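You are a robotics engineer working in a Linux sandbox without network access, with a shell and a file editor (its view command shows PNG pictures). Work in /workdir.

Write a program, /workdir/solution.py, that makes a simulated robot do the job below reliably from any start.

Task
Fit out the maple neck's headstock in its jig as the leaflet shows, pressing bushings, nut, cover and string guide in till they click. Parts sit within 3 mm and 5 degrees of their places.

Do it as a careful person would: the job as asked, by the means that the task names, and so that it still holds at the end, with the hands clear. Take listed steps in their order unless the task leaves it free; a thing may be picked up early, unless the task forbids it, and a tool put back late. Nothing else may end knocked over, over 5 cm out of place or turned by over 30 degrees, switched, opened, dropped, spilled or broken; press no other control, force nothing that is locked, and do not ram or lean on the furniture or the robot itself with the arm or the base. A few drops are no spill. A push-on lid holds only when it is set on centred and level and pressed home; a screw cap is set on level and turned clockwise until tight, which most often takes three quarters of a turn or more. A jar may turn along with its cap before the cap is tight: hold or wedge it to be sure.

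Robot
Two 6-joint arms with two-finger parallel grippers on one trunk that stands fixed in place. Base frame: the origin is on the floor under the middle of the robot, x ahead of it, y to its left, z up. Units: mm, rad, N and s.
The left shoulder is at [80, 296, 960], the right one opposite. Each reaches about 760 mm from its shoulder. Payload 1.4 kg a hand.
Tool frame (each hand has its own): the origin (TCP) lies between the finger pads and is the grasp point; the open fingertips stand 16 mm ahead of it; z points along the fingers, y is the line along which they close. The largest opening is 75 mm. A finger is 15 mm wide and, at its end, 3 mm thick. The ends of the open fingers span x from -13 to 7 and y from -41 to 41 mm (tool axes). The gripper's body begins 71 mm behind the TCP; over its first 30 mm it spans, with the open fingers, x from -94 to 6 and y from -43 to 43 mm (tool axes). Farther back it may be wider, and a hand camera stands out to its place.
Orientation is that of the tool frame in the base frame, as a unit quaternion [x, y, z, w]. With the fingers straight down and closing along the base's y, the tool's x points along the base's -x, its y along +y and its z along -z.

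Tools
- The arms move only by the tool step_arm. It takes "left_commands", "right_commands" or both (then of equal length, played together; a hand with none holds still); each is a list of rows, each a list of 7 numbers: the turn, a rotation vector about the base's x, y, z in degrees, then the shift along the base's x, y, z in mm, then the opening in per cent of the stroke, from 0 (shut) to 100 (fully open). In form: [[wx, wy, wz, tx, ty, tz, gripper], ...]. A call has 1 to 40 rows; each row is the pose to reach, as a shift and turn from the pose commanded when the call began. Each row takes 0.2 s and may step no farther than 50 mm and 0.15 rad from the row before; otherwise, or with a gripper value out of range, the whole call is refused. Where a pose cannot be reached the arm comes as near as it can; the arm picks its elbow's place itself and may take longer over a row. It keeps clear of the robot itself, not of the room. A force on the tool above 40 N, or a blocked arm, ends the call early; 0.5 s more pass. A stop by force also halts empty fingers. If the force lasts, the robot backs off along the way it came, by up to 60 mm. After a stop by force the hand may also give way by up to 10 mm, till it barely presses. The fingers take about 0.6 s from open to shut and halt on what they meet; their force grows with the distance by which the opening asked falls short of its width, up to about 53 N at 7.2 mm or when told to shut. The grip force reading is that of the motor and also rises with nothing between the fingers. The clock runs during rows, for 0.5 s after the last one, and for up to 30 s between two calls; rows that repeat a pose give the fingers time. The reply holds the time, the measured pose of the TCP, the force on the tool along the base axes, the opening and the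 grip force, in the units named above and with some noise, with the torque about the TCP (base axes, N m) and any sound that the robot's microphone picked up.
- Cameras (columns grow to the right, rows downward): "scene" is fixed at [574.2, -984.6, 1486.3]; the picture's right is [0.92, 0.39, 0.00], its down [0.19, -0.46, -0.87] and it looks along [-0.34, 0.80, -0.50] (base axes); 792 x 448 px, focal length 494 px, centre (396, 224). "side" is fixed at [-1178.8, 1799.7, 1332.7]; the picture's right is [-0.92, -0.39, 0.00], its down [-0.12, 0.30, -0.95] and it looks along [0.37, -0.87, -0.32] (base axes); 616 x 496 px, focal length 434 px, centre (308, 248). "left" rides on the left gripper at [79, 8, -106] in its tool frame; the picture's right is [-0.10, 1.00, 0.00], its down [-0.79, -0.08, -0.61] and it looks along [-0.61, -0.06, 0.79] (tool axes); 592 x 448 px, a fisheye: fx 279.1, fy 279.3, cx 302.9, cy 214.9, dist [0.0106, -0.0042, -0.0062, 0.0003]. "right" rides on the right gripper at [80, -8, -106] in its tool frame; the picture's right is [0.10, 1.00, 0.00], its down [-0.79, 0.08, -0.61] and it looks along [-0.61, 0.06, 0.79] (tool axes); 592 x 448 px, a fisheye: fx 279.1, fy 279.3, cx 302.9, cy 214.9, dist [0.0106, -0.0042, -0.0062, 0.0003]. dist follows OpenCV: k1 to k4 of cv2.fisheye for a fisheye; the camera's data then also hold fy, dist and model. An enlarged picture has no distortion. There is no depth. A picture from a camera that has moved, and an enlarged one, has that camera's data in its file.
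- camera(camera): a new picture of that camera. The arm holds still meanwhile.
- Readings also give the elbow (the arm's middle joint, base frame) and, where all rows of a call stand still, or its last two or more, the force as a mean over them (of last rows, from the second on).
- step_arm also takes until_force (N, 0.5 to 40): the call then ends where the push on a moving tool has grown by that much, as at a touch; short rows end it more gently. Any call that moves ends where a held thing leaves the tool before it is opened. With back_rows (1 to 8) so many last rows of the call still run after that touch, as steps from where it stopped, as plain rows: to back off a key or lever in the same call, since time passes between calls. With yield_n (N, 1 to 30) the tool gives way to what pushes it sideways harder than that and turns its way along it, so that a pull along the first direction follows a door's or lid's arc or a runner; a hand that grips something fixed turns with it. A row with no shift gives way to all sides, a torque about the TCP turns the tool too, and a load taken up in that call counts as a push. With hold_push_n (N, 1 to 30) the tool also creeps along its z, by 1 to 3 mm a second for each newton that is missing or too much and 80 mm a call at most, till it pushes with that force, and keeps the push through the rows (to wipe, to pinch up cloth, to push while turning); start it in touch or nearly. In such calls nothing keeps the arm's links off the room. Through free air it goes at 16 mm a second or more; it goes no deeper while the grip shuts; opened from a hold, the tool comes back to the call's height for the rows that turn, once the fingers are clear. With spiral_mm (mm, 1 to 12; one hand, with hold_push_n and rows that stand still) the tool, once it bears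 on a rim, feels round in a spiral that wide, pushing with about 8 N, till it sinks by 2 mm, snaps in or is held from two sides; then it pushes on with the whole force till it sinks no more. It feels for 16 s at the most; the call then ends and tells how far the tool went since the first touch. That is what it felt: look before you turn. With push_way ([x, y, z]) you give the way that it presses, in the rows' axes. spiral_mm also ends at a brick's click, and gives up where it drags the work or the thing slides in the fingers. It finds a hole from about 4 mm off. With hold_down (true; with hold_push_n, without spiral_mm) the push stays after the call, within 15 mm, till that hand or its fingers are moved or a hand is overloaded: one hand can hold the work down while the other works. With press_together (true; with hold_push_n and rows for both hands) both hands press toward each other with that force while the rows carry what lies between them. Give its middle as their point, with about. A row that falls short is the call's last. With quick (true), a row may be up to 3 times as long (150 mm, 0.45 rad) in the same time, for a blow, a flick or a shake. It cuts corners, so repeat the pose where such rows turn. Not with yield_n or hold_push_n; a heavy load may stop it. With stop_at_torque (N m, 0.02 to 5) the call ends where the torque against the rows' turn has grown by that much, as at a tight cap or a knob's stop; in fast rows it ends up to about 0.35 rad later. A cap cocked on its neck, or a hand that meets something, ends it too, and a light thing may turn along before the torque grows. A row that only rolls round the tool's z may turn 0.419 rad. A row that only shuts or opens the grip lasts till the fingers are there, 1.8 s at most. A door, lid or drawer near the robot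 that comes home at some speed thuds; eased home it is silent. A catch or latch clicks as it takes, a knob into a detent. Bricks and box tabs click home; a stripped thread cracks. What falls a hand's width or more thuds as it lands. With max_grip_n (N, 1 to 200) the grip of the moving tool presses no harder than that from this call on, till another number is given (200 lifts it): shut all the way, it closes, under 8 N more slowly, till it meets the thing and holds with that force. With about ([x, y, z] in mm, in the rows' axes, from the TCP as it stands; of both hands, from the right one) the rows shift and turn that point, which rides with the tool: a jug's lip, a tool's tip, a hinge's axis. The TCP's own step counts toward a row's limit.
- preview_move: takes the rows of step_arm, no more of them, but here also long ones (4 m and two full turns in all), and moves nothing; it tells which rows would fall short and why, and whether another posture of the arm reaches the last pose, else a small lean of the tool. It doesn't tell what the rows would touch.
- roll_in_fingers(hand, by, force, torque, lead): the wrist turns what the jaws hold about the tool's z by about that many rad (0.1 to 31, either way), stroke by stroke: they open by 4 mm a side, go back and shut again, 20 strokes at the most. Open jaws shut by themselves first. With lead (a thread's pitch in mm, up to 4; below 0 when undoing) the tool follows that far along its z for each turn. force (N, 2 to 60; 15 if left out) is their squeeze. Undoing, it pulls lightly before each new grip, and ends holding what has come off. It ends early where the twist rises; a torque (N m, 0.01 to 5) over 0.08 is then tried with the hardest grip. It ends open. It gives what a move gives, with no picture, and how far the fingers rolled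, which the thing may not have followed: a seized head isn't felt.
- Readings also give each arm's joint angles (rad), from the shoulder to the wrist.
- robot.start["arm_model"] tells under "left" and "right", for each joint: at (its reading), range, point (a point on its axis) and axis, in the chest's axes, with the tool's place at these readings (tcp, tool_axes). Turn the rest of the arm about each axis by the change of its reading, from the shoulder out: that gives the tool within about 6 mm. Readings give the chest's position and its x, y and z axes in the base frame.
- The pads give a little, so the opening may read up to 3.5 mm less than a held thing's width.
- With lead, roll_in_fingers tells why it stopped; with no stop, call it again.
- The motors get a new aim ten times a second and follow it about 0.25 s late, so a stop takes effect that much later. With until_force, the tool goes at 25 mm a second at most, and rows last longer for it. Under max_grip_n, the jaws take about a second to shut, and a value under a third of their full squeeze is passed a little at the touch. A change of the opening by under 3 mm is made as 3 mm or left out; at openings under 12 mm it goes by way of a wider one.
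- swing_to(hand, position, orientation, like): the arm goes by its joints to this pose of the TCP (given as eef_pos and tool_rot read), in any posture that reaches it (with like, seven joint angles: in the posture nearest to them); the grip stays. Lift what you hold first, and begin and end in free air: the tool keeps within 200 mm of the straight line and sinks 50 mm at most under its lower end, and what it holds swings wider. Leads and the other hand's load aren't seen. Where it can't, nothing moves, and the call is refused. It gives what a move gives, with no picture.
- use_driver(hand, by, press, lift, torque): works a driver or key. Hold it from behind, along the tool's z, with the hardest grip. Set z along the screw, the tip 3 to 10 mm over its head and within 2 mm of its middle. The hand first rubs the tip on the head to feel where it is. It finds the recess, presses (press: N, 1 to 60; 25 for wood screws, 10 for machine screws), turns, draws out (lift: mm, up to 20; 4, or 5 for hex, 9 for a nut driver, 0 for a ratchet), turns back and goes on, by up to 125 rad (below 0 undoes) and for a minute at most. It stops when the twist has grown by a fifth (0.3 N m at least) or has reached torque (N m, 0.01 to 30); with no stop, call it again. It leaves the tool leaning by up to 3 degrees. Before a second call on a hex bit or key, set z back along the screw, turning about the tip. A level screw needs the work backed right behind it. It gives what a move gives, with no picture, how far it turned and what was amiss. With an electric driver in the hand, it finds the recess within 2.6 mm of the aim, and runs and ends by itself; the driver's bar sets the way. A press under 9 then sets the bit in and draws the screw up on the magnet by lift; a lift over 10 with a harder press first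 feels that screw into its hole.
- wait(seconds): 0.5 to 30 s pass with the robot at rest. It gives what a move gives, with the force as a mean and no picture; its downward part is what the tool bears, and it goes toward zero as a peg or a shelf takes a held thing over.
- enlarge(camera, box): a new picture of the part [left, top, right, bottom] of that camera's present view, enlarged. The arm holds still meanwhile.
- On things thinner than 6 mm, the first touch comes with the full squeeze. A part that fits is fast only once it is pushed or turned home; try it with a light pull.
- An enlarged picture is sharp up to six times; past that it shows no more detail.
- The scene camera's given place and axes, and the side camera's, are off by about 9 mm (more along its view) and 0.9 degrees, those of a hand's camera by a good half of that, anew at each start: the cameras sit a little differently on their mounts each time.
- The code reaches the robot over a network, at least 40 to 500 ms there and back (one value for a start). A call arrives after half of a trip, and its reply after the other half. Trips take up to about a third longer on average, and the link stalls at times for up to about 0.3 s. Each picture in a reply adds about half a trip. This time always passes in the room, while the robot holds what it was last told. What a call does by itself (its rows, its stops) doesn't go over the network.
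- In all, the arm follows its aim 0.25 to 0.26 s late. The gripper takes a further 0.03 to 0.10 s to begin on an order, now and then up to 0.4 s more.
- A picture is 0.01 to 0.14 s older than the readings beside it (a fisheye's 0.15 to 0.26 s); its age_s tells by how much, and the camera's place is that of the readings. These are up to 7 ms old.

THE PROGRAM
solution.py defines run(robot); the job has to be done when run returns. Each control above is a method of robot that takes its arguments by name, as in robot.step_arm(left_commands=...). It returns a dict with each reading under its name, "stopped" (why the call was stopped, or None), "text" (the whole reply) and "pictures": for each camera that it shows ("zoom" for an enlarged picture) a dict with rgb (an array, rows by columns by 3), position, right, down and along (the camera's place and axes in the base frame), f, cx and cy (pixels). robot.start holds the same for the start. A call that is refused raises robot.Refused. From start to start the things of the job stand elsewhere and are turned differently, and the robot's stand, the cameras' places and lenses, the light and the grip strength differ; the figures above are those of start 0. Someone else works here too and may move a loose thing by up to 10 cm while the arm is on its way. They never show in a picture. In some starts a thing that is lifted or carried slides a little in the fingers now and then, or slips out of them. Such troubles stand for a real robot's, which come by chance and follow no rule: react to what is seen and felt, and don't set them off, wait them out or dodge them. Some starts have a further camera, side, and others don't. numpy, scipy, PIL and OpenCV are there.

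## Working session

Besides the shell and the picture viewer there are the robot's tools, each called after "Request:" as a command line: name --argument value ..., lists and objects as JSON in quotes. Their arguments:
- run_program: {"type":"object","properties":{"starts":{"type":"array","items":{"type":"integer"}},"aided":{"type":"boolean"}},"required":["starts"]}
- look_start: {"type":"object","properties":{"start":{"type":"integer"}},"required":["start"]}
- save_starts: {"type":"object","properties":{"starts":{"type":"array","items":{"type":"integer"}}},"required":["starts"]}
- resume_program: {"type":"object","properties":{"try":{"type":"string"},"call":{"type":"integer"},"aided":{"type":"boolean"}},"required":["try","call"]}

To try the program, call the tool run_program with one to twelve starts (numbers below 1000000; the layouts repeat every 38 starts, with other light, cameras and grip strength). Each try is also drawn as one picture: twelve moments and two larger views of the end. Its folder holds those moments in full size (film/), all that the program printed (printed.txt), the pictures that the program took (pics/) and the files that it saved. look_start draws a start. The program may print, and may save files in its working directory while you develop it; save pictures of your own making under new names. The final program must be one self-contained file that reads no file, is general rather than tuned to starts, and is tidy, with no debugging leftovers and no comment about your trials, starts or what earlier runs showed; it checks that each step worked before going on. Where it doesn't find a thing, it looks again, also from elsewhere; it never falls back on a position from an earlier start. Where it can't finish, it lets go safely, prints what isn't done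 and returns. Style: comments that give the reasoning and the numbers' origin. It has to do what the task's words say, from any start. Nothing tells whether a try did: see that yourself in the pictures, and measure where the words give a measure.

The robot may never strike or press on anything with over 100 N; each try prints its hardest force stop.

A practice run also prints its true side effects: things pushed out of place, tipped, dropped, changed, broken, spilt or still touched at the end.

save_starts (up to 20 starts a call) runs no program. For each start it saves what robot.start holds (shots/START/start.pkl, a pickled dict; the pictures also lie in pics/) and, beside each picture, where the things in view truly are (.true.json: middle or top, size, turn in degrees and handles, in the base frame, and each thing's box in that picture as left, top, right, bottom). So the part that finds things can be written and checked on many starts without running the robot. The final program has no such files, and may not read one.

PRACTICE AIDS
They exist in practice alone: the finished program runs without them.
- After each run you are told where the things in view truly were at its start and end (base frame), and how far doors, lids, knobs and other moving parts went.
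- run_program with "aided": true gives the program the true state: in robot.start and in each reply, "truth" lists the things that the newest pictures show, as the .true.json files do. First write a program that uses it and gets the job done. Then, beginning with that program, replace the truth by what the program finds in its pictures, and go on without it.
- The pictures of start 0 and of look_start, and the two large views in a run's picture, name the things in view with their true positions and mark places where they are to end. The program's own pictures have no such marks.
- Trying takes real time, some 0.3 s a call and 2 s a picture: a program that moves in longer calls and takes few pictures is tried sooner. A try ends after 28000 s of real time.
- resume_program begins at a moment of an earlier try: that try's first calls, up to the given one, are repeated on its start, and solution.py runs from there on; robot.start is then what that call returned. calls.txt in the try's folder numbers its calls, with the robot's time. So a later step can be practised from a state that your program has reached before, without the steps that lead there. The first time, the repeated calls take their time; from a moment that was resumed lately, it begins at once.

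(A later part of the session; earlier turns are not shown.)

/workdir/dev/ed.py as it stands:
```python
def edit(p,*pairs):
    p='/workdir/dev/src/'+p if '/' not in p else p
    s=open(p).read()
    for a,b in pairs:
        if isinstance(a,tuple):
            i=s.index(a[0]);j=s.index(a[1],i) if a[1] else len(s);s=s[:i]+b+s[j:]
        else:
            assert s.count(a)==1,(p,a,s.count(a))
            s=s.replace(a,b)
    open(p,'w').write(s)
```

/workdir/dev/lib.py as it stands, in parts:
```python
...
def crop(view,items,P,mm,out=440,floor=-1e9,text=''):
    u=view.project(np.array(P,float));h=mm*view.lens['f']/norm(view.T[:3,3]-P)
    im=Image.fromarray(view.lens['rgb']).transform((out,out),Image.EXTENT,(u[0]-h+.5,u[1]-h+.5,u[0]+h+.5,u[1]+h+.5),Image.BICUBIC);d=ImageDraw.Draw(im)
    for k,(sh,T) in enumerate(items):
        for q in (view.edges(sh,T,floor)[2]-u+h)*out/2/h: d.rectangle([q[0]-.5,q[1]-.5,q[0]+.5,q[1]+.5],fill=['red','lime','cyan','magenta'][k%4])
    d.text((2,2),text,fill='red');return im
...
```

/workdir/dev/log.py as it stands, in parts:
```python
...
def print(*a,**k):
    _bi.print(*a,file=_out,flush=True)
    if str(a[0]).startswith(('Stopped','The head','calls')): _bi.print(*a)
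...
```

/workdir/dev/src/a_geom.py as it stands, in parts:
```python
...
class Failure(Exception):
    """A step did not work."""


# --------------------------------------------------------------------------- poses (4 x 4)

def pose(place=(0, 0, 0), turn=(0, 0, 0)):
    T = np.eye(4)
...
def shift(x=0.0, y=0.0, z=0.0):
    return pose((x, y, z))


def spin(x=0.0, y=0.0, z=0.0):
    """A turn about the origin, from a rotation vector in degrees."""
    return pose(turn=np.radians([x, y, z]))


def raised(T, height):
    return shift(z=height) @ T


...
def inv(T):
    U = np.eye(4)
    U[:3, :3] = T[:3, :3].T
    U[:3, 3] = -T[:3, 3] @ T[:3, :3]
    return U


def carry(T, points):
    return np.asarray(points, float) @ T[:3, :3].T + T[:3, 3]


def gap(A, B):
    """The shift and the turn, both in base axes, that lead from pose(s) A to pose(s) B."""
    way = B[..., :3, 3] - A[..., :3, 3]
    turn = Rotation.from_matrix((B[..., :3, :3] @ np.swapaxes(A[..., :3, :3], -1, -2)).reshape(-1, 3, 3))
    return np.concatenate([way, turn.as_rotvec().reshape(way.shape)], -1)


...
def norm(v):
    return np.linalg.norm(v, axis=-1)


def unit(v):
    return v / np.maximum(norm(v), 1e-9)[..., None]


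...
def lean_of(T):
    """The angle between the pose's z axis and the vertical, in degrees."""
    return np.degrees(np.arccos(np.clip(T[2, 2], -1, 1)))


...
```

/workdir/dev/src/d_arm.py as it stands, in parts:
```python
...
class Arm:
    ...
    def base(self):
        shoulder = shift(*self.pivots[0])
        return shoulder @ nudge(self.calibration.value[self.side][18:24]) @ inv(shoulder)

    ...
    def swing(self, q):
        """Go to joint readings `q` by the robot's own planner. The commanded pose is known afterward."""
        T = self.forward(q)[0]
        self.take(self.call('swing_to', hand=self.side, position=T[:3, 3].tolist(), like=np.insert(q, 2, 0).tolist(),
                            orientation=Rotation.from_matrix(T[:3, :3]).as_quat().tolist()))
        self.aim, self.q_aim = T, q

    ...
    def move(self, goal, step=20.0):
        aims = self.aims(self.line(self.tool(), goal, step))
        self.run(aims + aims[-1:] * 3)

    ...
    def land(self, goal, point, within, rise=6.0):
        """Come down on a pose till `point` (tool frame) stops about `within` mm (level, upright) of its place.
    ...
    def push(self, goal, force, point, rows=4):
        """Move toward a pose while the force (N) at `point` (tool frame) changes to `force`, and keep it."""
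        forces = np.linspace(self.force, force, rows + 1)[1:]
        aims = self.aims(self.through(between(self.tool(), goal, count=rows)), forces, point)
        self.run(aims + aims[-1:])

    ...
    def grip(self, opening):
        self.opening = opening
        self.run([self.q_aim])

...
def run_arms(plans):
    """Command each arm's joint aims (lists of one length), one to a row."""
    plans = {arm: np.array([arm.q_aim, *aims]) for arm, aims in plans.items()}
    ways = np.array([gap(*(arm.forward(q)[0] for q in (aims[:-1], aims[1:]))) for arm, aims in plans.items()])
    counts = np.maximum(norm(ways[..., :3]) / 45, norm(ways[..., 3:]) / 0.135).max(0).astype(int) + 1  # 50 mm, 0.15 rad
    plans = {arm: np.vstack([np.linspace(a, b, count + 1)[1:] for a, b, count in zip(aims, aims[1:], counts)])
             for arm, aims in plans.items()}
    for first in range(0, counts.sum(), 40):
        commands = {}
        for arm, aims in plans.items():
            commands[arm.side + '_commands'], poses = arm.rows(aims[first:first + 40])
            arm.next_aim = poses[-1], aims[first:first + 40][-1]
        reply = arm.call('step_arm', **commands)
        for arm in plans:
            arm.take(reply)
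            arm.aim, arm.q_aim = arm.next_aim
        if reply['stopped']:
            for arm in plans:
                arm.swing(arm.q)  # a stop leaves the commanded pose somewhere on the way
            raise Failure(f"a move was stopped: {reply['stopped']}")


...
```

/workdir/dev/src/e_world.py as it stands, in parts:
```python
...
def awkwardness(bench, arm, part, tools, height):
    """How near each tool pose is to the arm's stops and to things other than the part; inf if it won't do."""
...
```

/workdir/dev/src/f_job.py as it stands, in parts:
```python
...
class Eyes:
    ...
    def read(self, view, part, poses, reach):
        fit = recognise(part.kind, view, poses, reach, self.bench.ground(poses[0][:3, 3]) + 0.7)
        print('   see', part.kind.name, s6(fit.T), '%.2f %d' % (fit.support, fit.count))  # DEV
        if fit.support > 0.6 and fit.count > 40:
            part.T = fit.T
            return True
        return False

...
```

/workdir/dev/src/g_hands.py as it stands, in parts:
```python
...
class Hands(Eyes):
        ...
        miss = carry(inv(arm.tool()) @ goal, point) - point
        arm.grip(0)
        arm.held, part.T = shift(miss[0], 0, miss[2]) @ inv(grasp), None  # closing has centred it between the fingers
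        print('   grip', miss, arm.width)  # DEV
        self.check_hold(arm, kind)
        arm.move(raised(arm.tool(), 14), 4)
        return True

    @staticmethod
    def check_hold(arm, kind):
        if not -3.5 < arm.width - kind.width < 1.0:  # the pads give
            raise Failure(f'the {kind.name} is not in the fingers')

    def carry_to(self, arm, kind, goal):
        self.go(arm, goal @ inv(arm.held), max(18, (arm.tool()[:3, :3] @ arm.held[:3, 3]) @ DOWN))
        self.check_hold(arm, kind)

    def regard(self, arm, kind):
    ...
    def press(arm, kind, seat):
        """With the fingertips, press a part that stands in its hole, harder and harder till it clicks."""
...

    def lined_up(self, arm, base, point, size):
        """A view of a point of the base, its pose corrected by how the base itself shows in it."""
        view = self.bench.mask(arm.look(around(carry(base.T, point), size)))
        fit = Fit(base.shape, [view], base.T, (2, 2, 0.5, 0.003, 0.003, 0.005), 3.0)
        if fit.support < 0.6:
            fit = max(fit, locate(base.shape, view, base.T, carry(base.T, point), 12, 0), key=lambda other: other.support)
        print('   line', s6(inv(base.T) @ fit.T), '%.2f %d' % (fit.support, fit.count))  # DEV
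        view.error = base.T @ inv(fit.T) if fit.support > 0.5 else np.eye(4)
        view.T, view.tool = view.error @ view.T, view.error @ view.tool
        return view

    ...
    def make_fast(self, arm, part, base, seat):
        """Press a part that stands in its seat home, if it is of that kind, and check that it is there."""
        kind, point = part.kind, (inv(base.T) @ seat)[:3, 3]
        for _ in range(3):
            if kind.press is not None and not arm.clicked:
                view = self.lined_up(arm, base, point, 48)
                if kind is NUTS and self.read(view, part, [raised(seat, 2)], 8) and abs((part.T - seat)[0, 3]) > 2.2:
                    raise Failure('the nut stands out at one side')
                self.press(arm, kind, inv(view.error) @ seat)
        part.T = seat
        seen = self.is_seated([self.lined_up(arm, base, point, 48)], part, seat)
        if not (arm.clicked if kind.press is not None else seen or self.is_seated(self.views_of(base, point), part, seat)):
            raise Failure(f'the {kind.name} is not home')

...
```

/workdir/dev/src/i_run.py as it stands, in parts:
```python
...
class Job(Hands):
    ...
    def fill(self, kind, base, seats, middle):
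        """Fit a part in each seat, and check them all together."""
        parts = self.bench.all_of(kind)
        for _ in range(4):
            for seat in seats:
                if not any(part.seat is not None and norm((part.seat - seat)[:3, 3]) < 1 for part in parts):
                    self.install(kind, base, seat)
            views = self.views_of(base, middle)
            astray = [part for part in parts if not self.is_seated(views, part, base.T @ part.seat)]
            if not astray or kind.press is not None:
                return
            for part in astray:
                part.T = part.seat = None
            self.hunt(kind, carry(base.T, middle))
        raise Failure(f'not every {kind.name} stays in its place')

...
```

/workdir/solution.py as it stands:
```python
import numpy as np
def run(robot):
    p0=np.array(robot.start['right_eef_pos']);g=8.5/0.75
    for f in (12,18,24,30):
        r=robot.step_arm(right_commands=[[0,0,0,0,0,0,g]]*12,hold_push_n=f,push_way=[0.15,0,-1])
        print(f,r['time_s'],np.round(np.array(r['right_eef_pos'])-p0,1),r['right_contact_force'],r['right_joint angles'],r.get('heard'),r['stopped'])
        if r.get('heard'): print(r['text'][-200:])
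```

Request:
resume_program --try "042_start3" --call 299 --aided true

```text
start 3: the program ran to its end; ended at 563 s after 4 calls; force stops 0; side effects: hs bush4 is still touched; picture: runs/043_start3/film.png
truly, at the start (base frame, mm): fretted maple neck middle [415.0, 17.0, 753.0], turned -91.0 degrees; gold machine head middle [540.0, -34.0, 760.0], turned -6.0 degrees; gold machine head middle [502.0, -92.0, 760.0], turned -88.0 degrees; gold machine head middle [507.0, -156.0, 760.0], turned -99.0 degrees; gold machine head middle [531.0, -198.0, 760.0], turned -89.0 degrees; gold machine head middle [550.0, -254.0, 760.0], turned -53.0 degrees; gold machine head middle [515.0, -380.0, 760.0], turned 90.0 degrees; gold bushing middle [512.0, 362.0, 757.0], turned -92.0 degrees; gold bushing middle [523.0, 326.0, 757.0], turned -98.0 degrees; gold bushing middle [530.0, 295.0, 757.0], turned -95.0 degrees; gold bushing middle [525.0, 239.0, 757.0], turned -89.0 degrees; gold bushing middle [514.0, 202.0, 757.0], turned -96.0 degrees; gold bushing middle [533.0, 168.0, 757.0], turned -83.0 degrees; truss rod cover middle [525.0, 115.0, 753.0], turned -90.0 degrees; silver string guide middle [525.0, 73.0, 753.0], turned -90.0 degrees; white string nut middle [525.0, 37.0, 757.0], turned -90.0 degrees
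truly, at the end (base frame, mm): fretted maple neck middle [625.0, 2.0, 784.0], turned -90.0 degrees; gold machine head middle [591.0, -291.0, 777.0], turned 90.0 degrees; gold machine head middle [659.0, -253.0, 777.0], turned -90.0 degrees; gold machine head middle [659.0, -291.0, 777.0], turned -90.0 degrees; gold machine head middle [659.0, -215.0, 777.0], turned -90.0 degrees; gold machine head middle [591.0, -253.0, 777.0], turned 90.0 degrees; gold machine head middle [591.0, -215.0, 777.0], turned 90.0 degrees; gold bushing middle [512.0, 362.0, 757.0], turned -92.0 degrees; gold bushing middle [647.0, -215.0, 783.0], turned -172.0 degrees; truss rod cover middle [525.0, 115.0, 753.0], turned -90.0 degrees; silver string guide middle [525.0, 73.0, 753.0], turned -90.0 degrees; white string nut middle [525.0, 37.0, 757.0], turned -90.0 degrees; yellow lead middle [611.0, -496.0, 743.0]; blue lead middle [696.0, -496.0, 743.0]; leaflet middle [843.0, 22.0, 873.0], turned -93.0 degrees; red lead middle [525.0, -496.0, 743.0]
12 554.5 [ 0.4 -0.1 -0.9] [-9.3, -1.0, 14.6] [0.147, 1.035, 0.0, 1.031, 0.485, 1.522, -0.098] None None
18 557.5 [ 1.5  0.4 -2.2] [-11.7, -3.0, 18.1] [0.147, 1.049, 0.0, 1.007, 0.501, 1.524, -0.098] None None
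24 560.5 [ 2.5  0.2 -3.8] [-13.4, -1.6, 24.2] [0.147, 1.065, 0.0, 0.977, 0.525, 1.524, -0.098] None None
30 563.0 [ 2.1 -0.4  2.5] [1.6, 0.5, 1.6] [0.145, 1.073, 0.0, 0.932, 0.576, 1.522, -0.099] snap stopped in row 10 (right hand): the arm was blocked (hand on something outside); the commanded pose is now the measured one
001, 0.0], [-0.0001, 1.0, 0.0], [0.0, 0.0, 1.0]]
heard: snap
stops so far: 1
stopped in row 10 (right hand): the arm was blocked (hand on something outside); the commanded pose is now the measured one
```

```bash
cd /workdir; cat > /tmp/e4.py <<'EOF'
exec(open('/workdir/dev/ed.py').read())
edit('g_hands.py',
(("    @staticmethod\n    def press(arm, kind, seat):","    def lined_up("),'''    def press(self, arm, part, base, seat):
        """With the fingertips, press a part that stands in its hole, harder and harder till it clicks."""
        kind, (end, back, front) = part.kind, FINGER[0][:3]
        top = raised(seat, kind.top + 2)  # it stands out by about 2 mm
        tools = raised(top, -kind.tips) @ kind.grasps
        # The wrist is the softest joint, so the fingers stand as upright as the reach allows.
        cost = awkwardness(self.bench, arm, part, tools, top[2, 3]) + kind.barred + (TILTS[:, None] / 25) ** 2
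        cost += 0.3 * norm(gap(arm.tool(), tools)[..., 3:])
        tool = tools[np.unravel_index(cost.argmin(), cost.shape)]
        point = np.array([(back + front) / 2 - np.clip(tool[2, 0] / 0.15, -1, 1) * 4.5, 0, end])  # their lower end
        arm.opening = kind.opening
        self.go(arm, raised(tool, 26))
        view = self.lined_up(arm, base, (inv(base.T) @ seat)[:3, 3], 48)
        if kind is NUTS and self.read(view, part, [raised(seat, 2)], 8) and abs((part.T - seat)[0, 3]) > 2.2:
            raise Failure('the nut stands out at one side')
        goal = inv(view.error) @ shift(*top[:3, 3] - carry(tool, point)) @ tool
        arm.grip(kind.opening if kind.press else 0)
        arm.land(raised(goal, 4), point, (1.0, 1.8))
        arm.grip(kind.press)
        arm.push(raised(arm.tool(), goal[2, 3] - arm.tool()[2, 3]), 2 * DOWN, point, 3)
        touch, way = arm.tool(), DOWN + 0.1 * unit((top[:3, 3] - arm.pivots[0]) * (1, 1, 0))  # slanting eases the joints
        # Push fits take up to 30 N. Far out, the joints trail so much from 20 N on that the robot
        # takes the arm for blocked. Its stop comes a moment late, so the push rises at full speed.
        for force in (9, 14, 19, 25, 30):
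            off = carry(arm.tool(), point) - carry(goal, point)
            if arm.clicked or norm(off[:2]) > 7 or -off[2] > 6 + force / 4:  # farther, the tips have slid off
                break
            with contextlib.suppress(Stopped):
                arm.push(raised(arm.tool(), -1.5), force * way, point, 1)
            print('   press', force, carry(arm.tool(), point) - carry(goal, point), arm.clicked, 'tilt %.0f' % lean_of(tool @ spin(y=180)))  # DEV
        arm.push(touch, DOWN, point, 3)
        arm.move(raised(goal, 28), 8)
        arm.grip(kind.opening)

'''),
("""        for _ in range(3):
            if kind.press is not None and not arm.clicked:
                view = self.lined_up(arm, base, point, 48)
                if kind is NUTS and self.read(view, part, [raised(seat, 2)], 8) and abs((part.T - seat)[0, 3]) > 2.2:
                    raise Failure('the nut stands out at one side')
                self.press(arm, kind, inv(view.error) @ seat)
""","""        for _ in range(4):
            if kind.press is not None and not arm.clicked:
                self.press(arm, part, base, seat)
"""),
)
edit('a_geom.py',('''    """A step did not work."""
''','''    """A step did not work."""


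class Stopped(Failure):
    """The robot has ended a move early."""
'''))
edit('d_arm.py',("""                arm.swing(arm.q)  # a stop leaves the commanded pose somewhere on the way
            raise Failure(""","""                arm.swing(arm.q)  # a stop leaves the commanded pose somewhere on the way
                arm.force = np.zeros(3)
            raise Stopped("""))
EOF
python3 /tmp/e4.py; tail -4 runs/042_start0/dev.txt | cut -c1-150; grep -B7 "MISHAP" runs/042_start6/dev.txt | head -12| cut -c1-170;  tail -4 runs/042_start9/dev.txt| cut -c1-150; grep -A30 "neck grip right" runs/042_start13/dev.txt | grep -v "^   neck\|land" | cut -c1-150
cat > /tmp/t3.py <<'EOF'
exec(open('/workdir/dev/lib.py').read())
for d in ['042_start0','042_start6','042_start9']:
    L=pickle.load(open('runs/%s/log.pkl'%d,'rb'))
    rs=[r for r in L['notes'] if r['kind']=='run']
    print(d,np.array(L['start']['arm_model']['right']['range'])[[0,1,3,4,5,6]].ravel() if d[-1]=='0' else '')
    for r in rs[-3:]: print('  ',r['n'],r['side'],r['who'],r['q0'],r['q'],r['tool'][:3,3])
    if d[-1]=='9':
        r=[r for r in rs if 'error' in L['calls'][r['n']-1][2]][0];print(r['aims'][4:12])
EOF
python3 /tmp/t3.py
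```

```text
sight right (0, 100, 14.0) 15 80 [0.8  1.59 0.47] 0.99 201 chi 1.9
sight right (0, 20, 14.0) 10 -80 [ 0.26 -0.54 -0.36] 1.00 338 chi 0.7
Stopped: the right arm cannot reach [ 398. -101.  839.]. Not done: finding the things, the machine heads, the neck, the bushings, the nut, the truss r
calls 17 pics 7 real 21 s cpu 3 s
   sink   [ 1.11 -0.54 -5.59] [-0.09 -0.6  -0.08]
   line [ 0.41  0.24 -0.19  0.03 -0.03  0.08] 0.97 182
   seated machine head [-0.16 -0.24  0.12  0.04 -0.24  0.02] 0.96 187
move machine head [522.48 -35.08 740.     0.03   0.12 -40.13] cost 0.96 right [ 599.99 -243.19  756.67   -0.08    0.03  180.  ] True tilt 30
   see machine head [523.25 -35.49 739.95   0.17   0.   -40.7 ] 0.96 254
   land 3 [ 0.35 -0.27  1.81] [-0.14  1.23  2.09]
   grip [-0.65 -0.33 -1.71] 7.5
MISHAP the machine head is not in the fingers
   #48 left hand out of reach, approached as far as the arm can: row 3 (row 3: joint 6 at its end (1 is at the shoulder); short by 18.0 mm and 0.052 r
fingers [-0.23 -0.04 -0.15 -0.12 -0.39 -0.1 ] 0.7916666666666666
Stopped: step_arm was refused: row 9 steps farther than a row can; nothing moved. Not done: finding the things, the machine heads, the neck, the bushi
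calls 52 pics 23 real 62 s cpu 8 s
neck grip right roll 12 y 128 tilt 35 room 0.28
neck grip left roll 12 y 471 tilt 5 room 0.23
   rehearse [ 0.86  0.36  0.4   0.16 -0.12  0.  ] 0.99 140
      at [-205.05   -2.08  -29.32    0.1    -0.08    1.23] elbow 1.97
      at [-204.36   -2.54  -30.17    0.1    -0.07    1.17] elbow 1.88
      at [-203.14   -1.59   58.49   -0.27   -0.22    1.68] elbow 1.85
      at [-202.17   -1.26   59.99   -0.27   -0.12    1.81] elbow 1.78
      at [ -0.05  -7.36  52.37  -1.27 -11.29   1.99] elbow 0.71
   #206 stops so far: 1, the hardest at 40 N | stopped in row 7 (left hand): the force on the tool passed its limit at 40 N (the readings are from aft
MISHAP a move was stopped: stopped in row 7 (left hand): the force on the tool passed its limit at 40 N (the readings are from after the stop); the co
      at [ -4.88  -2.39  46.15  -2.29 -10.04   1.64] elbow 0.69
calls 209 pics 72 real 225 s cpu 25 s
042_start0 [-2.58  3.02 -1.54  2.06  0.03  3.05 -1.54  1.54  0.03  3.11 -2.06  2.06]
   11 right ['run', 'travel', 'go'] [ 0.59  0.81  1.25  1.04  1.56 -0.3 ] [0.77 0.46 1.91 0.33 1.92 0.68] [379.48 -36.44 824.66]
   13 right ['run', 'travel', 'go'] [0.77 0.46 1.91 0.33 1.92 0.68] [ 0.69  0.67  1.48  0.75  1.4  -0.7 ] [396.65 -19.59 835.24]
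   15 right ['run', 'travel', 'go'] [ 0.69  0.67  1.48  0.75  1.4  -0.7 ] [0.49 0.55 1.65 0.89 1.74 1.53] [ 398.41 -100.96  838.27]
042_start6 
   180 right ['run', 'move', 'finish'] [ 0.44  1.08  0.92  0.92  1.05 -1.19] [ 0.44  1.11  0.95  0.87  1.05 -1.19] [522.55 -37.91 772.8 ]
   181 right ['run', 'grip', 'finish'] [ 0.44  1.11  0.95  0.87  1.05 -1.19] [ 0.44  1.11  0.95  0.86  1.05 -1.19] [522.45 -37.82 772.8 ]
   182 right ['run', 'travel', 'finish'] [ 0.44  1.11  0.95  0.86  1.05 -1.19] [-0.34  0.1   1.82  1.2   1.55 -0.37] [ 296.39 -399.91  952.98]
042_start9 
   48 left ['run', 'travel', 'go'] [ 0.48 -0.82  2.89  0.48  1.5  -0.65] [-0.7  -0.73  2.79  0.91  0.95 -2.04] [214.08 341.04 867.94]
   50 left ['run', 'travel', 'go'] [-0.7  -0.73  2.79  0.91  0.95 -2.04] [-0.7  -0.73  2.79  0.91  0.95 -2.04] [214.21 341.12 868.1 ]
   51 left ['run', 'travel', 'finish'] [-0.7  -0.73  2.79  0.91  0.95 -2.04] [-0.7  -0.73  2.79  0.91  0.95 -2.04] [214.21 341.12 868.1 ]
[[-0.53 -0.29  2.51  0.86  1.11 -1.55]
 [-0.47 -0.18  2.42  0.85  1.16 -1.39]
 [-0.42 -0.08  2.33  0.84  1.21 -1.23]
 [-0.36  0.01  2.24  0.83  1.25 -1.07]
 [-0.3   0.1   2.15  0.81  1.3  -0.91]
 [-0.25  0.17  2.07  0.8   1.35 -0.75]
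 [-0.19  0.25  1.98  0.79  1.4  -0.58]
 [-0.13  0.31  1.89  0.78  1.45 -0.42]]
```

```bash
cd /workdir; ls runs/042_start13/film | tail -4; python3 -c "
from PIL import Image
im=Image.open('runs/042_start13/film.png');print(im.size);w,h=im.size
im.crop((0,int(h*0.55),w,h)).resize((1200,int(1200*0.45*h/w))).save('v/a.png')"
```

```text
08_229s.png
09_286s.png
10_340s.png
11_414s.png
(1280, 1000)
```

View /workdir/v/a.png

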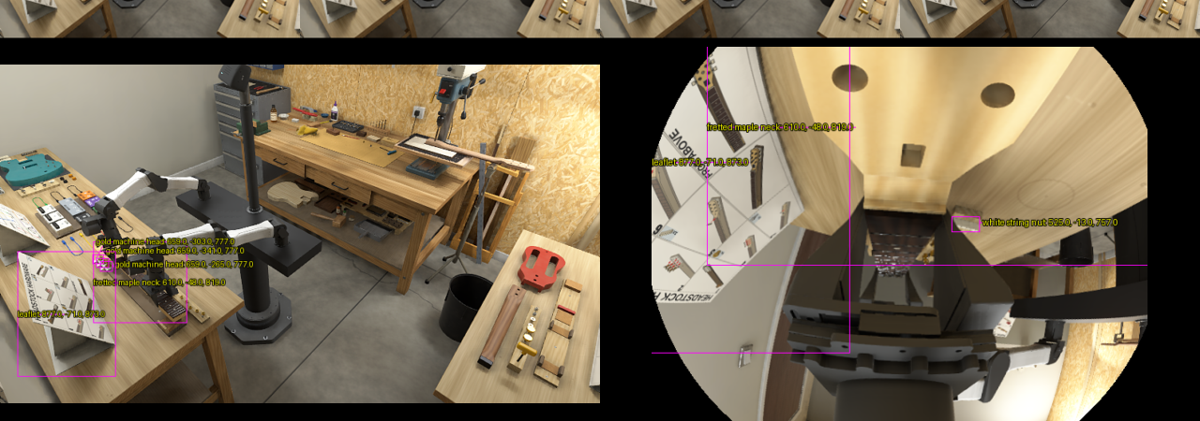

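```bash
cd /workdir && ls && ls dev dev/src && wc -l dev/src/*.py && cat dev/mk.sh && cat dev/xres.py && cat dev/ed.py
```

```text
dev
pics
runs
shots
solution.py
start0
v
dev:
a1.py
align.pkl
arm1.py
arm2.py
arm3.py
base.py
ck.json
e1.py
e2.py
ed.py
index.py
kin.py
layouts.py
lib.py
log.py
m2.py
m3.py
meas.py
mk.sh
mont.py
ortho.py
sfm.py
sfm1.pkl
sfm2.pkl
sfm2.py
sfm3.pkl
sfm3.py
src
src_old1
src_old2
src_old3
src_old4
stat.py
t.py
t2.py
t3.py
tab.py
x1.py
x10.py
x11.py
x2.py
x3.py
x4.py
x40.py
x5.py
x6.py
x7.py
x8.py
x9.py
xres.py

dev/src:
a_geom.py
b_shapes.py
c_vision.py
d_arm.py
e_world.py
f_job.py
g_hands.py
h_neck.py
i_run.py
  100 dev/src/a_geom.py
  163 dev/src/b_shapes.py
  197 dev/src/c_vision.py
  363 dev/src/d_arm.py
  289 dev/src/e_world.py
  167 dev/src/f_job.py
  290 dev/src/g_hands.py
  220 dev/src/h_neck.py
  112 dev/src/i_run.py
 1901 total
#!/bin/sh
# dev build: sources + optional experiment + logging
cd /workdir; cat dev/src/*.py $@ dev/log.py > solution.py; python3 -c "import ast;ast.parse(open('solution.py').read())"; python3 -m pyflakes solution.py 2>/dev/null

def resumed(robot):
    import json
    idx=json.load(open('/workdir/dev/ck.json'));s=robot.start
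    if 'right_eef_pos' not in s: s=robot.wait(seconds=0.5)
    me=np.r_[s['right_eef_pos'],s['left_eef_pos']]
    path=min(idx,key=lambda p:norm(np.array(idx[p][:6])-me));print('restore',path,norm(np.array(idx[path][:6])-me))
    return restore(robot,path)
def edit(p,*pairs):
    p='/workdir/dev/src/'+p if '/' not in p else p
    s=open(p).read()
    for a,b in pairs:
        if isinstance(a,tuple):
            i=s.index(a[0]);j=s.index(a[1],i) if a[1] else len(s);s=s[:i]+b+s[j:]
        else:
            assert s.count(a)==1,(p,a,s.count(a))
            s=s.replace(a,b)
    open(p,'w').write(s)
```

```bash
cd /workdir && cat dev/src/d_arm.py
```

```text
# --------------------------------------------------------------------------- calibration

class Sighting:
    def __init__(self, names, miss, root):
        self.names, self.miss, self.root, self.slopes = names, miss, root, None

    def rest(self):
        """What the sighting still misses by, in standard deviations."""
        return self.root @ self.miss()


class Calibration:
    """Least squares over everything the hand cameras have seen of the neck, the jig and the fingers.

    The arms read some mm and degrees off, differently at each start. The unknowns are named
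    blocks of numbers: each arm's errors and the poses of the things that serve as landmarks.
    """

    def __init__(self):
        self.value, self.prior, self.sightings = {}, {}, []

    def add(self, name, mean, spread):
        self.value[name] = np.array(mean, float)
        self.prior[name] = np.array(mean, float), np.array(spread, float)

    def slopes(self, names, miss):
        base, columns = miss(), []
        for name in names:
            value = self.value[name]
            for k in range(len(value)):
                value[k] += 1e-4
                columns.append((miss() - base) / 1e-4)
                value[k] -= 1e-4
        return np.array(columns).T

    def observe(self, names, miss, covariance):
        """`miss()` should be zero, within `covariance`, once the blocks `names` are right."""
        self.sightings.append(Sighting(names, miss, np.linalg.inv(np.linalg.cholesky(covariance))))
        for sighting in self.sightings[-8:]:  # older ones' slopes have settled
            sighting.slopes = self.slopes(sighting.names, sighting.rest)
        ends = dict(zip(self.value, np.cumsum([len(v) for v in self.value.values()])))
        index = {name: np.arange(end - len(self.value[name]), end) for name, end in ends.items()}
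        mean, spread = (np.concatenate(column) for column in zip(*self.prior.values()))
        for round_ in range(4):
            normal = np.diag(spread ** -2)
            pull = (mean - np.concatenate(list(self.value.values()))) / spread ** 2
            for sighting in self.sightings:
                where, rest = np.concatenate([index[name] for name in sighting.names]), sighting.rest()
                # A sighting that stays far off (a bad fit) loses its say.
                weight = 1 if round_ == 0 and sighting is self.sightings[-1] else 1 / (1 + (rest @ rest / 25) ** 2)
                normal[np.ix_(where, where)] += weight * sighting.slopes.T @ sighting.slopes
                pull[where] -= weight * sighting.slopes.T @ rest
            step = np.linalg.solve(normal, pull)
            for name in self.value:
                self.value[name] += step[index[name]]
        return norm(self.sightings[-1].rest())


# --------------------------------------------------------------------------- the arms

def hand_at(place, tilt=0.0, yaw=0.0, lean=0.0):
    """A tool pose: fingers down and closing along y, tilted outward, leaning sideways, then turned."""
    return shift(*place) @ spin(z=yaw) @ spin(x=lean) @ spin(y=180 - tilt)


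class Arm:
    """One arm with its camera. Poses given to it and read from it are true ones, as calibrated."""

    JOINTS = [0, 1, 3, 4, 5, 6]  # the third of the seven listed joints is a dummy
    # Measured by moving each joint to and fro: a joint stops this far (rad) short of its aim,
    FRICTION = np.array([4.3, 20, 9, 9, 8.3, 7.3]) / 1000
    DROOP = np.array([0, 3.2, 3, 0.4, 0, 0]) / 1000  # and its weight carries it this much farther down.
    STIFFNESS = np.array([80, 80, 80, 10, 10, 10])  # N m / rad, from pressing on the bench

    def __init__(self, robot, side, calibration):
        self.robot, self.side, self.calibration = robot, side, calibration
        start, model = robot.start, robot.start['arm_model'][side]
        chest = shift(*start['chest position'])
        self.home = np.array(model['at'])[self.JOINTS]
        self.limits = np.array(model['range'])[self.JOINTS]
        self.limits[2, 0] = 0.24  # here the elbow is stretched out
        self.pivots = carry(chest, model['point'])[self.JOINTS]
        self.axes = unit(np.array(model['axis'])[self.JOINTS])
        self.twists = np.zeros((6, 4, 4))  # each joint's motion as a matrix, for Rodrigues' formula
        self.twists[:, :3, :3] = np.cross(np.eye(3), self.axes[:, None])
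        self.twists[:, :3, 3] = np.cross(self.pivots, self.axes)
        self.tool_home = chest @ pose(model['tcp'], Rotation.from_matrix(np.transpose(model['tool_axes'])).as_rotvec())
        self.q = self.q_aim = self.home
        self.aim = None  # the pose last commanded, in the robot's own terms; None while unknown
        self.sense = np.zeros(6)  # which way each joint moved last
        self.opening, self.load, self.force = 75.0, 0.0, np.zeros(3)  # mm, N, N
        self.held = None  # the pose, in the tool's frame, of what the hand holds
        self.clicked = False
        self.take(start)
        self.lens = start['pictures'][side]
        axes = Rotation.from_matrix(np.transpose([self.lens[k] for k in ('right', 'down', 'along')]))
        self.mount = inv(self.forward(self.q)[0]) @ pose(self.lens['position'], axes.as_rotvec())
        # The errors: joint zeros, sag for each 100 mm of lever, play, the base's pose, the camera's.
        calibration.add(side, np.r_[[0] * 6, 0, 2, -0.5, 4, 4, 0, -2.8, -0.8, -0.3, 0, -1, -1, [0] * 12] / 1000,
                        np.r_[[0.03] * 6, [0.002] * 6, [0.001] * 6, 4, 4, 10, 0.02, 0.02, 0.005, [5] * 3, [0.015] * 3])

    # ---- the robot's own model

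    def forward(self, q):
        """The tool's pose at these joint angles (one set or many), and how it moves with each joint."""
        angle = (q - self.home)[..., None, None]
        links = np.eye(4) + np.sin(angle) * self.twists + (1 - np.cos(angle)) * (self.twists @ self.twists)
        chain = np.stack(list(itertools.accumulate(np.moveaxis(links, -3, 0), np.matmul)), -3)
        T = chain[..., 5, :, :] @ self.tool_home
        axes = (chain[..., :3, :3] @ self.axes[..., None])[..., 0]
        pivots = (chain[..., :3, :3] @ self.pivots[..., None])[..., 0] + chain[..., :3, 3]
        return T, np.swapaxes(np.concatenate([np.cross(axes, T[..., None, :3, 3] - pivots), axes], -1), -1, -2)

    def inverse(self, T, q=None, within=0.05):
        """Joint angles that come `within` so many mm of the pose(s), starting from `q`; NaN where there are none."""
        if q is None:
            out = T[..., :2, 3] - self.pivots[0, :2]
            bearing = np.arctan2(out[..., 1], out[..., 0])
            roll = wrap(np.arctan2(-T[..., 0, 1], T[..., 1, 1]) - bearing, 2 * np.pi)
            q = np.stack(np.broadcast_arrays(bearing * self.axes[0, 2], 0.6, 1.4, 0.9, np.pi / 2, roll), -1)
        weight = np.repeat([1, 200], 3)
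        for _ in range(25):
            now, jacobian = self.forward(q)
            miss, jacobian = gap(now, T) * weight, jacobian * weight[:, None]
            if np.all(norm(miss) < 0.01):
                break
            across = np.swapaxes(jacobian, -1, -2)
            damping = (1 + 80 * norm(miss))[..., None, None] * np.eye(6)  # keeps it steady where the pose is out of reach
            q = q + np.linalg.solve(across @ jacobian + damping, across @ miss[..., None])[..., 0]
            q = np.clip(q, *(self.limits + (-0.1, 0.1)).T)  # true angles may lie beyond the read ones
        return np.where(norm(miss)[..., None] < within, q, np.nan)

    # ---- the calibrated model

    def slip(self, q, sense):
        """How far the true joint angles lie from the readings `q`."""
        zero, sag, play = self.calibration.value[self.side][:18].reshape(3, 6)
        T, jacobian = self.forward(q)
        middle = T[..., :3, :3] @ (-44, 0, -100)  # of the hand, whose weight bends the arm
        lever = jacobian[..., 4, :] * middle[..., :1] - jacobian[..., 3, :] * middle[..., 1:2] - jacobian[..., 2, :]
        return zero + sag * lever / 100 + play * sense

    def base(self):
        shoulder = shift(*self.pivots[0])
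        return shoulder @ nudge(self.calibration.value[self.side][18:24]) @ inv(shoulder)

    def camera_mount(self):
        return self.mount @ nudge(self.calibration.value[self.side][24:])

    def state(self):
        """The joint readings, and toward which side the motors pull."""
        # No weight loads the base joint, so it stays on the side of its play that it last moved to.
        return self.q, np.r_[self.sense[0], np.tanh((self.q_aim - self.q) / 0.003)[1:]]

    def tool(self, state=None):
        q, sense = state or self.state()
        return self.base() @ self.forward(q + self.slip(q, sense))[0]

    def camera(self, state=None):
        return self.tool(state) @ self.camera_mount()

    def angles(self, T, within=0.05):
        """True joint angles for true pose(s); NaN if out of reach."""
        return self.inverse(inv(self.base()) @ T, within=within)

    def room(self, T):
        """How far (rad) the joints would stay from their stops at the pose(s); below 0 if out of reach."""
        q = np.nan_to_num(self.angles(T), nan=9.0)
        q = q - self.slip(q, 0)
        # With the elbow under 0.5 rad the hand lies several mm off its reading, so that counts as a stop.
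        return np.minimum(np.minimum(q - self.limits[:, 0], self.limits[:, 1] - q).min(-1), q[..., 2] - 0.5)

    # ---- moving

    def call(self, control, **arguments):
        try:
            reply = getattr(self.robot, control)(**arguments)
        except self.robot.Refused as refusal:
            raise Failure(f'{control} was refused: {refusal}') from None
        self.clicked |= any(sound in str(reply.get('heard')) for sound in ('snap', 'click'))
        return reply

    def take(self, reply):
        read = pose(reply[self.side + '_eef_pos'], Rotation.from_quat(reply[self.side + '_tool_rot']).as_rotvec())
        coarse = np.array(reply[self.side + '_joint angles'])[self.JOINTS]
        fine = self.inverse(read, coarse)  # the pose is read finer than the angles are
        self.q = coarse if np.isnan(fine[0]) else fine
        self.width = reply[self.side + '_width']

    def swing(self, q):
        """Go to joint readings `q` by the robot's own planner. The commanded pose is known afterward."""
        T = self.forward(q)[0]
        self.take(self.call('swing_to', hand=self.side, position=T[:3, 3].tolist(), like=np.insert(q, 2, 0).tolist(),
                            orientation=Rotation.from_matrix(T[:3, :3]).as_quat().tolist()))
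        self.aim, self.q_aim = T, q

    def aims(self, path, force=(0, 0, 0), point=(0, 0, 0)):
        """The joint aims that make the arm run through true joint angles `path` in spite of its friction.

        On top of that it bears its load, and pushes with `force` (N) at `point` (tool frame).
        """
        path, far = np.array(path), self.q + self.slip(*self.state())
        senses = []
        for q in path:
            back = (q - far) * self.sense < -0.0015
            self.sense = np.where(back | (self.sense == 0), np.sign(q - far), self.sense)
            far = np.where((q - far) * self.sense > 0, q, far)
            senses.append(self.sense)
        T, jacobian = self.forward(path)
        force = np.broadcast_to(force, (len(path), 3))
        self.force, force = force[-1], force + (0, 0, self.load)
        wrench = np.c_[force, np.cross(T[:, :3, :3] @ point, force)]
        bend = (wrench[:, None] @ jacobian)[:, 0] / 1000 / self.STIFFNESS
        return list(path - self.slip(path, np.array(senses)) + self.FRICTION * senses - self.DROOP + bend)

    def through(self, poses):
        """True joint angles for a list of poses, or for the nearest ones where these are just out of reach."""
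        path = self.angles(np.array(poses), within=15)
        if np.isnan(path).any():
            raise Failure(f'the {self.side} arm cannot reach {poses[-1][:3, 3].round()}')
        return list(path)

    def line(self, start, goal, step):
        return self.through(between(start, goal, step))

    def way_to(self, goal, height):
        """True joint angles that rise to `height`, cross over and come down to the goal."""
        here = self.tool()
        above = [raised(T, max(0, height - T[2, 3])) for T in (here, goal)]
        up, down = self.line(here, above[0], 15), self.line(above[1], goal, 15)
        over = self.through(above[1:])[0]
        across = np.linspace(up[-1], over - (0.015, 0, 0, 0, 0, 0), 60)  # the base always comes from one side
        way = gap(*(self.forward(q)[0] for q in (across[:-1], across[1:])))
        count = int(max(norm(way[:, :3]).sum() / 35, norm(way[:, 3:]).sum() / 0.12)) + 2
        across = np.linspace(across[0], across[-1], count)
        T, jacobian = self.forward(across)
        # Joints that move evenly let the hand sink midway. The shoulder makes up for it.
        across[:, 1] += (np.linspace(T[0, 2, 3], T[-1, 2, 3], count) - T[:, 2, 3]) / jacobian[:, 2, 1]
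        return [*up, *across, across[-1], over, *down]  # the corners come twice, as the arm would cut them

    def rows(self, aims):
        """Rows for step_arm that command these joint aims, and the poses they stand for."""
        poses = self.forward(np.array(aims))[0]
        way = gap(self.aim, poses)
        opening = np.full(len(way), np.clip(self.opening / 0.75, 0, 100))
        return np.c_[np.degrees(way[:, 3:]), way[:, :3], opening].tolist(), poses

    def run(self, aims):
        run_arms({self: aims})

    def move(self, goal, step=20.0):
        aims = self.aims(self.line(self.tool(), goal, step))
        self.run(aims + aims[-1:] * 3)

    def travel(self, goal, height):
        aims = self.aims(self.way_to(goal, height))
        self.run(aims + aims[-1:] * 3)

    def glide(self, goal):
        """A short move by the joints, which wanders about half as much as one by rows."""
        self.swing(self.aims(self.through([goal]))[0])

    def land(self, goal, point, within, rise=6.0):
        """Come down on a pose till `point` (tool frame) stops about `within` mm (level, upright) of its place.

        The joints stick and slip, so small corrections don't work: each landing is off by about
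        1 mm at random, and the remedy is another landing. The hand rocks by 2 degrees on the
        way, so that every joint moves and takes up its play.
        """
        place, bias = carry(goal, point), np.zeros(3)
        rocks = np.array([shift(*place + (0, 0, rise)) @ pose(turn=turn) @ shift(*-place) @ goal
                          for turn in itertools.product((-0.03, 0, 0.03), repeat=3)])
        travel = np.nan_to_num(self.angles(goal) - self.angles(rocks))
        rock = rocks[np.minimum(travel[:, 0], np.abs(travel).min(1)).argmax()]  # the base comes from its usual side
        for count in range(1, 15):
            above = shift(*bias) @ rock
            aims = self.aims(self.line(self.tool(), above, 12) + self.through([above])
                             + self.line(above, shift(*bias) @ goal, 4))
            self.run(aims + aims[-1:])
            miss = place - carry(self.tool(), point)
            print('   land', count, miss, bias) if count == 14 else None  # DEV
            if np.all((norm(miss[:2]), abs(miss[2])) < np.multiply(within, 0.9 + 0.1 * count)):
                print('   land', count, miss, bias)  # DEV
                return
            bias = np.clip(bias + miss / min(count + 0.5, 4), -3.5, 3.5)
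        raise Failure(f'the {self.side} hand is kept from its place')

    def push(self, goal, force, point, rows=4):
        """Move toward a pose while the force (N) at `point` (tool frame) changes to `force`, and keep it."""
        forces = np.linspace(self.force, force, rows + 1)[1:]
        aims = self.aims(self.through(between(self.tool(), goal, count=rows)), forces, point)
        self.run(aims + aims[-1:])

    def ease(self):
        """Take the push off, without moving."""
        self.force = np.zeros(3)
        self.run(list(np.linspace(self.q_aim, self.q, 3)[1:]))

    def grip(self, opening):
        self.opening = opening
        self.run([self.q_aim])

    # ---- looking

    def look(self, points=None):
        """A picture: the camera's whole view, or the part that holds `points`, enlarged."""
        T = self.camera()
        if points is None:
            picture = self.call('camera', camera=self.side)['pictures'][self.side]
        else:
            pixels = to_pixels(self.lens, carry(inv(T), points))
            size = self.lens['rgb'].shape[1::-1]
            half = np.clip(np.ptp(pixels, axis=0).max() / 2, 40, 170)
            middle = np.clip((pixels.min(0) + pixels.max(0)) / 2, half, np.array(size) - half)
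            box = np.r_[middle - half, middle + half].tolist()
            picture = self.call('enlarge', camera=self.side, box=box)['pictures']['zoom']
        view = View(picture, T)
        view.arm, view.state, view.tool, view.width = self, self.state(), self.tool(), self.width
        return view

    def mount_miss(self, seen):
        return six_of(self.camera_mount() @ seen)

    def sight_fingers(self):
        """Learn where the camera sits from the fingertips, which must stand against a light ground."""
        shape = fingers(round(self.width, 1))
        view = self.look(carry(self.tool(), [(0, side * (self.width / 2 + 12), 0) for side in (-1, 1)]))
        view.T = self.camera_mount()
        fit = Fit(shape, [view], np.eye(4), (3, 3, 3, 0.02, 0.02, 0.02), 3.0)
        if fit.support > 0.6:
            covariance = np.linalg.inv(fit.info + np.eye(6) * 1e-3) + np.diag([0.1] * 3 + [0.005] * 3) ** 2
            self.calibration.observe([self.side], functools.partial(self.mount_miss, inv(view.T) @ fit.T), covariance)
        return fit


def run_arms(plans):
    """Command each arm's joint aims (lists of one length), one to a row."""
    plans = {arm: np.array([arm.q_aim, *aims]) for arm, aims in plans.items()}
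    ways = np.array([gap(*(arm.forward(q)[0] for q in (aims[:-1], aims[1:]))) for arm, aims in plans.items()])
    counts = np.maximum(norm(ways[..., :3]) / 45, norm(ways[..., 3:]) / 0.135).max(0).astype(int) + 1  # 50 mm, 0.15 rad
    plans = {arm: np.vstack([np.linspace(a, b, count + 1)[1:] for a, b, count in zip(aims, aims[1:], counts)])
             for arm, aims in plans.items()}
    for first in range(0, counts.sum(), 40):
        commands = {}
        for arm, aims in plans.items():
            commands[arm.side + '_commands'], poses = arm.rows(aims[first:first + 40])
            arm.next_aim = poses[-1], aims[first:first + 40][-1]
        reply = arm.call('step_arm', **commands)
        for arm in plans:
            arm.take(reply)
            arm.aim, arm.q_aim = arm.next_aim
        if reply['stopped']:
            for arm in plans:
                arm.swing(arm.q)  # a stop leaves the commanded pose somewhere on the way
                arm.force = np.zeros(3)
            raise Stopped(f"a move was stopped: {reply['stopped']}")


def hide_fingers(view, margin=1.5):
    view.cover(fingers(round(view.width, 1)), view.tool, margin)
    view.cover(PALM, view.tool)
    return view
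```

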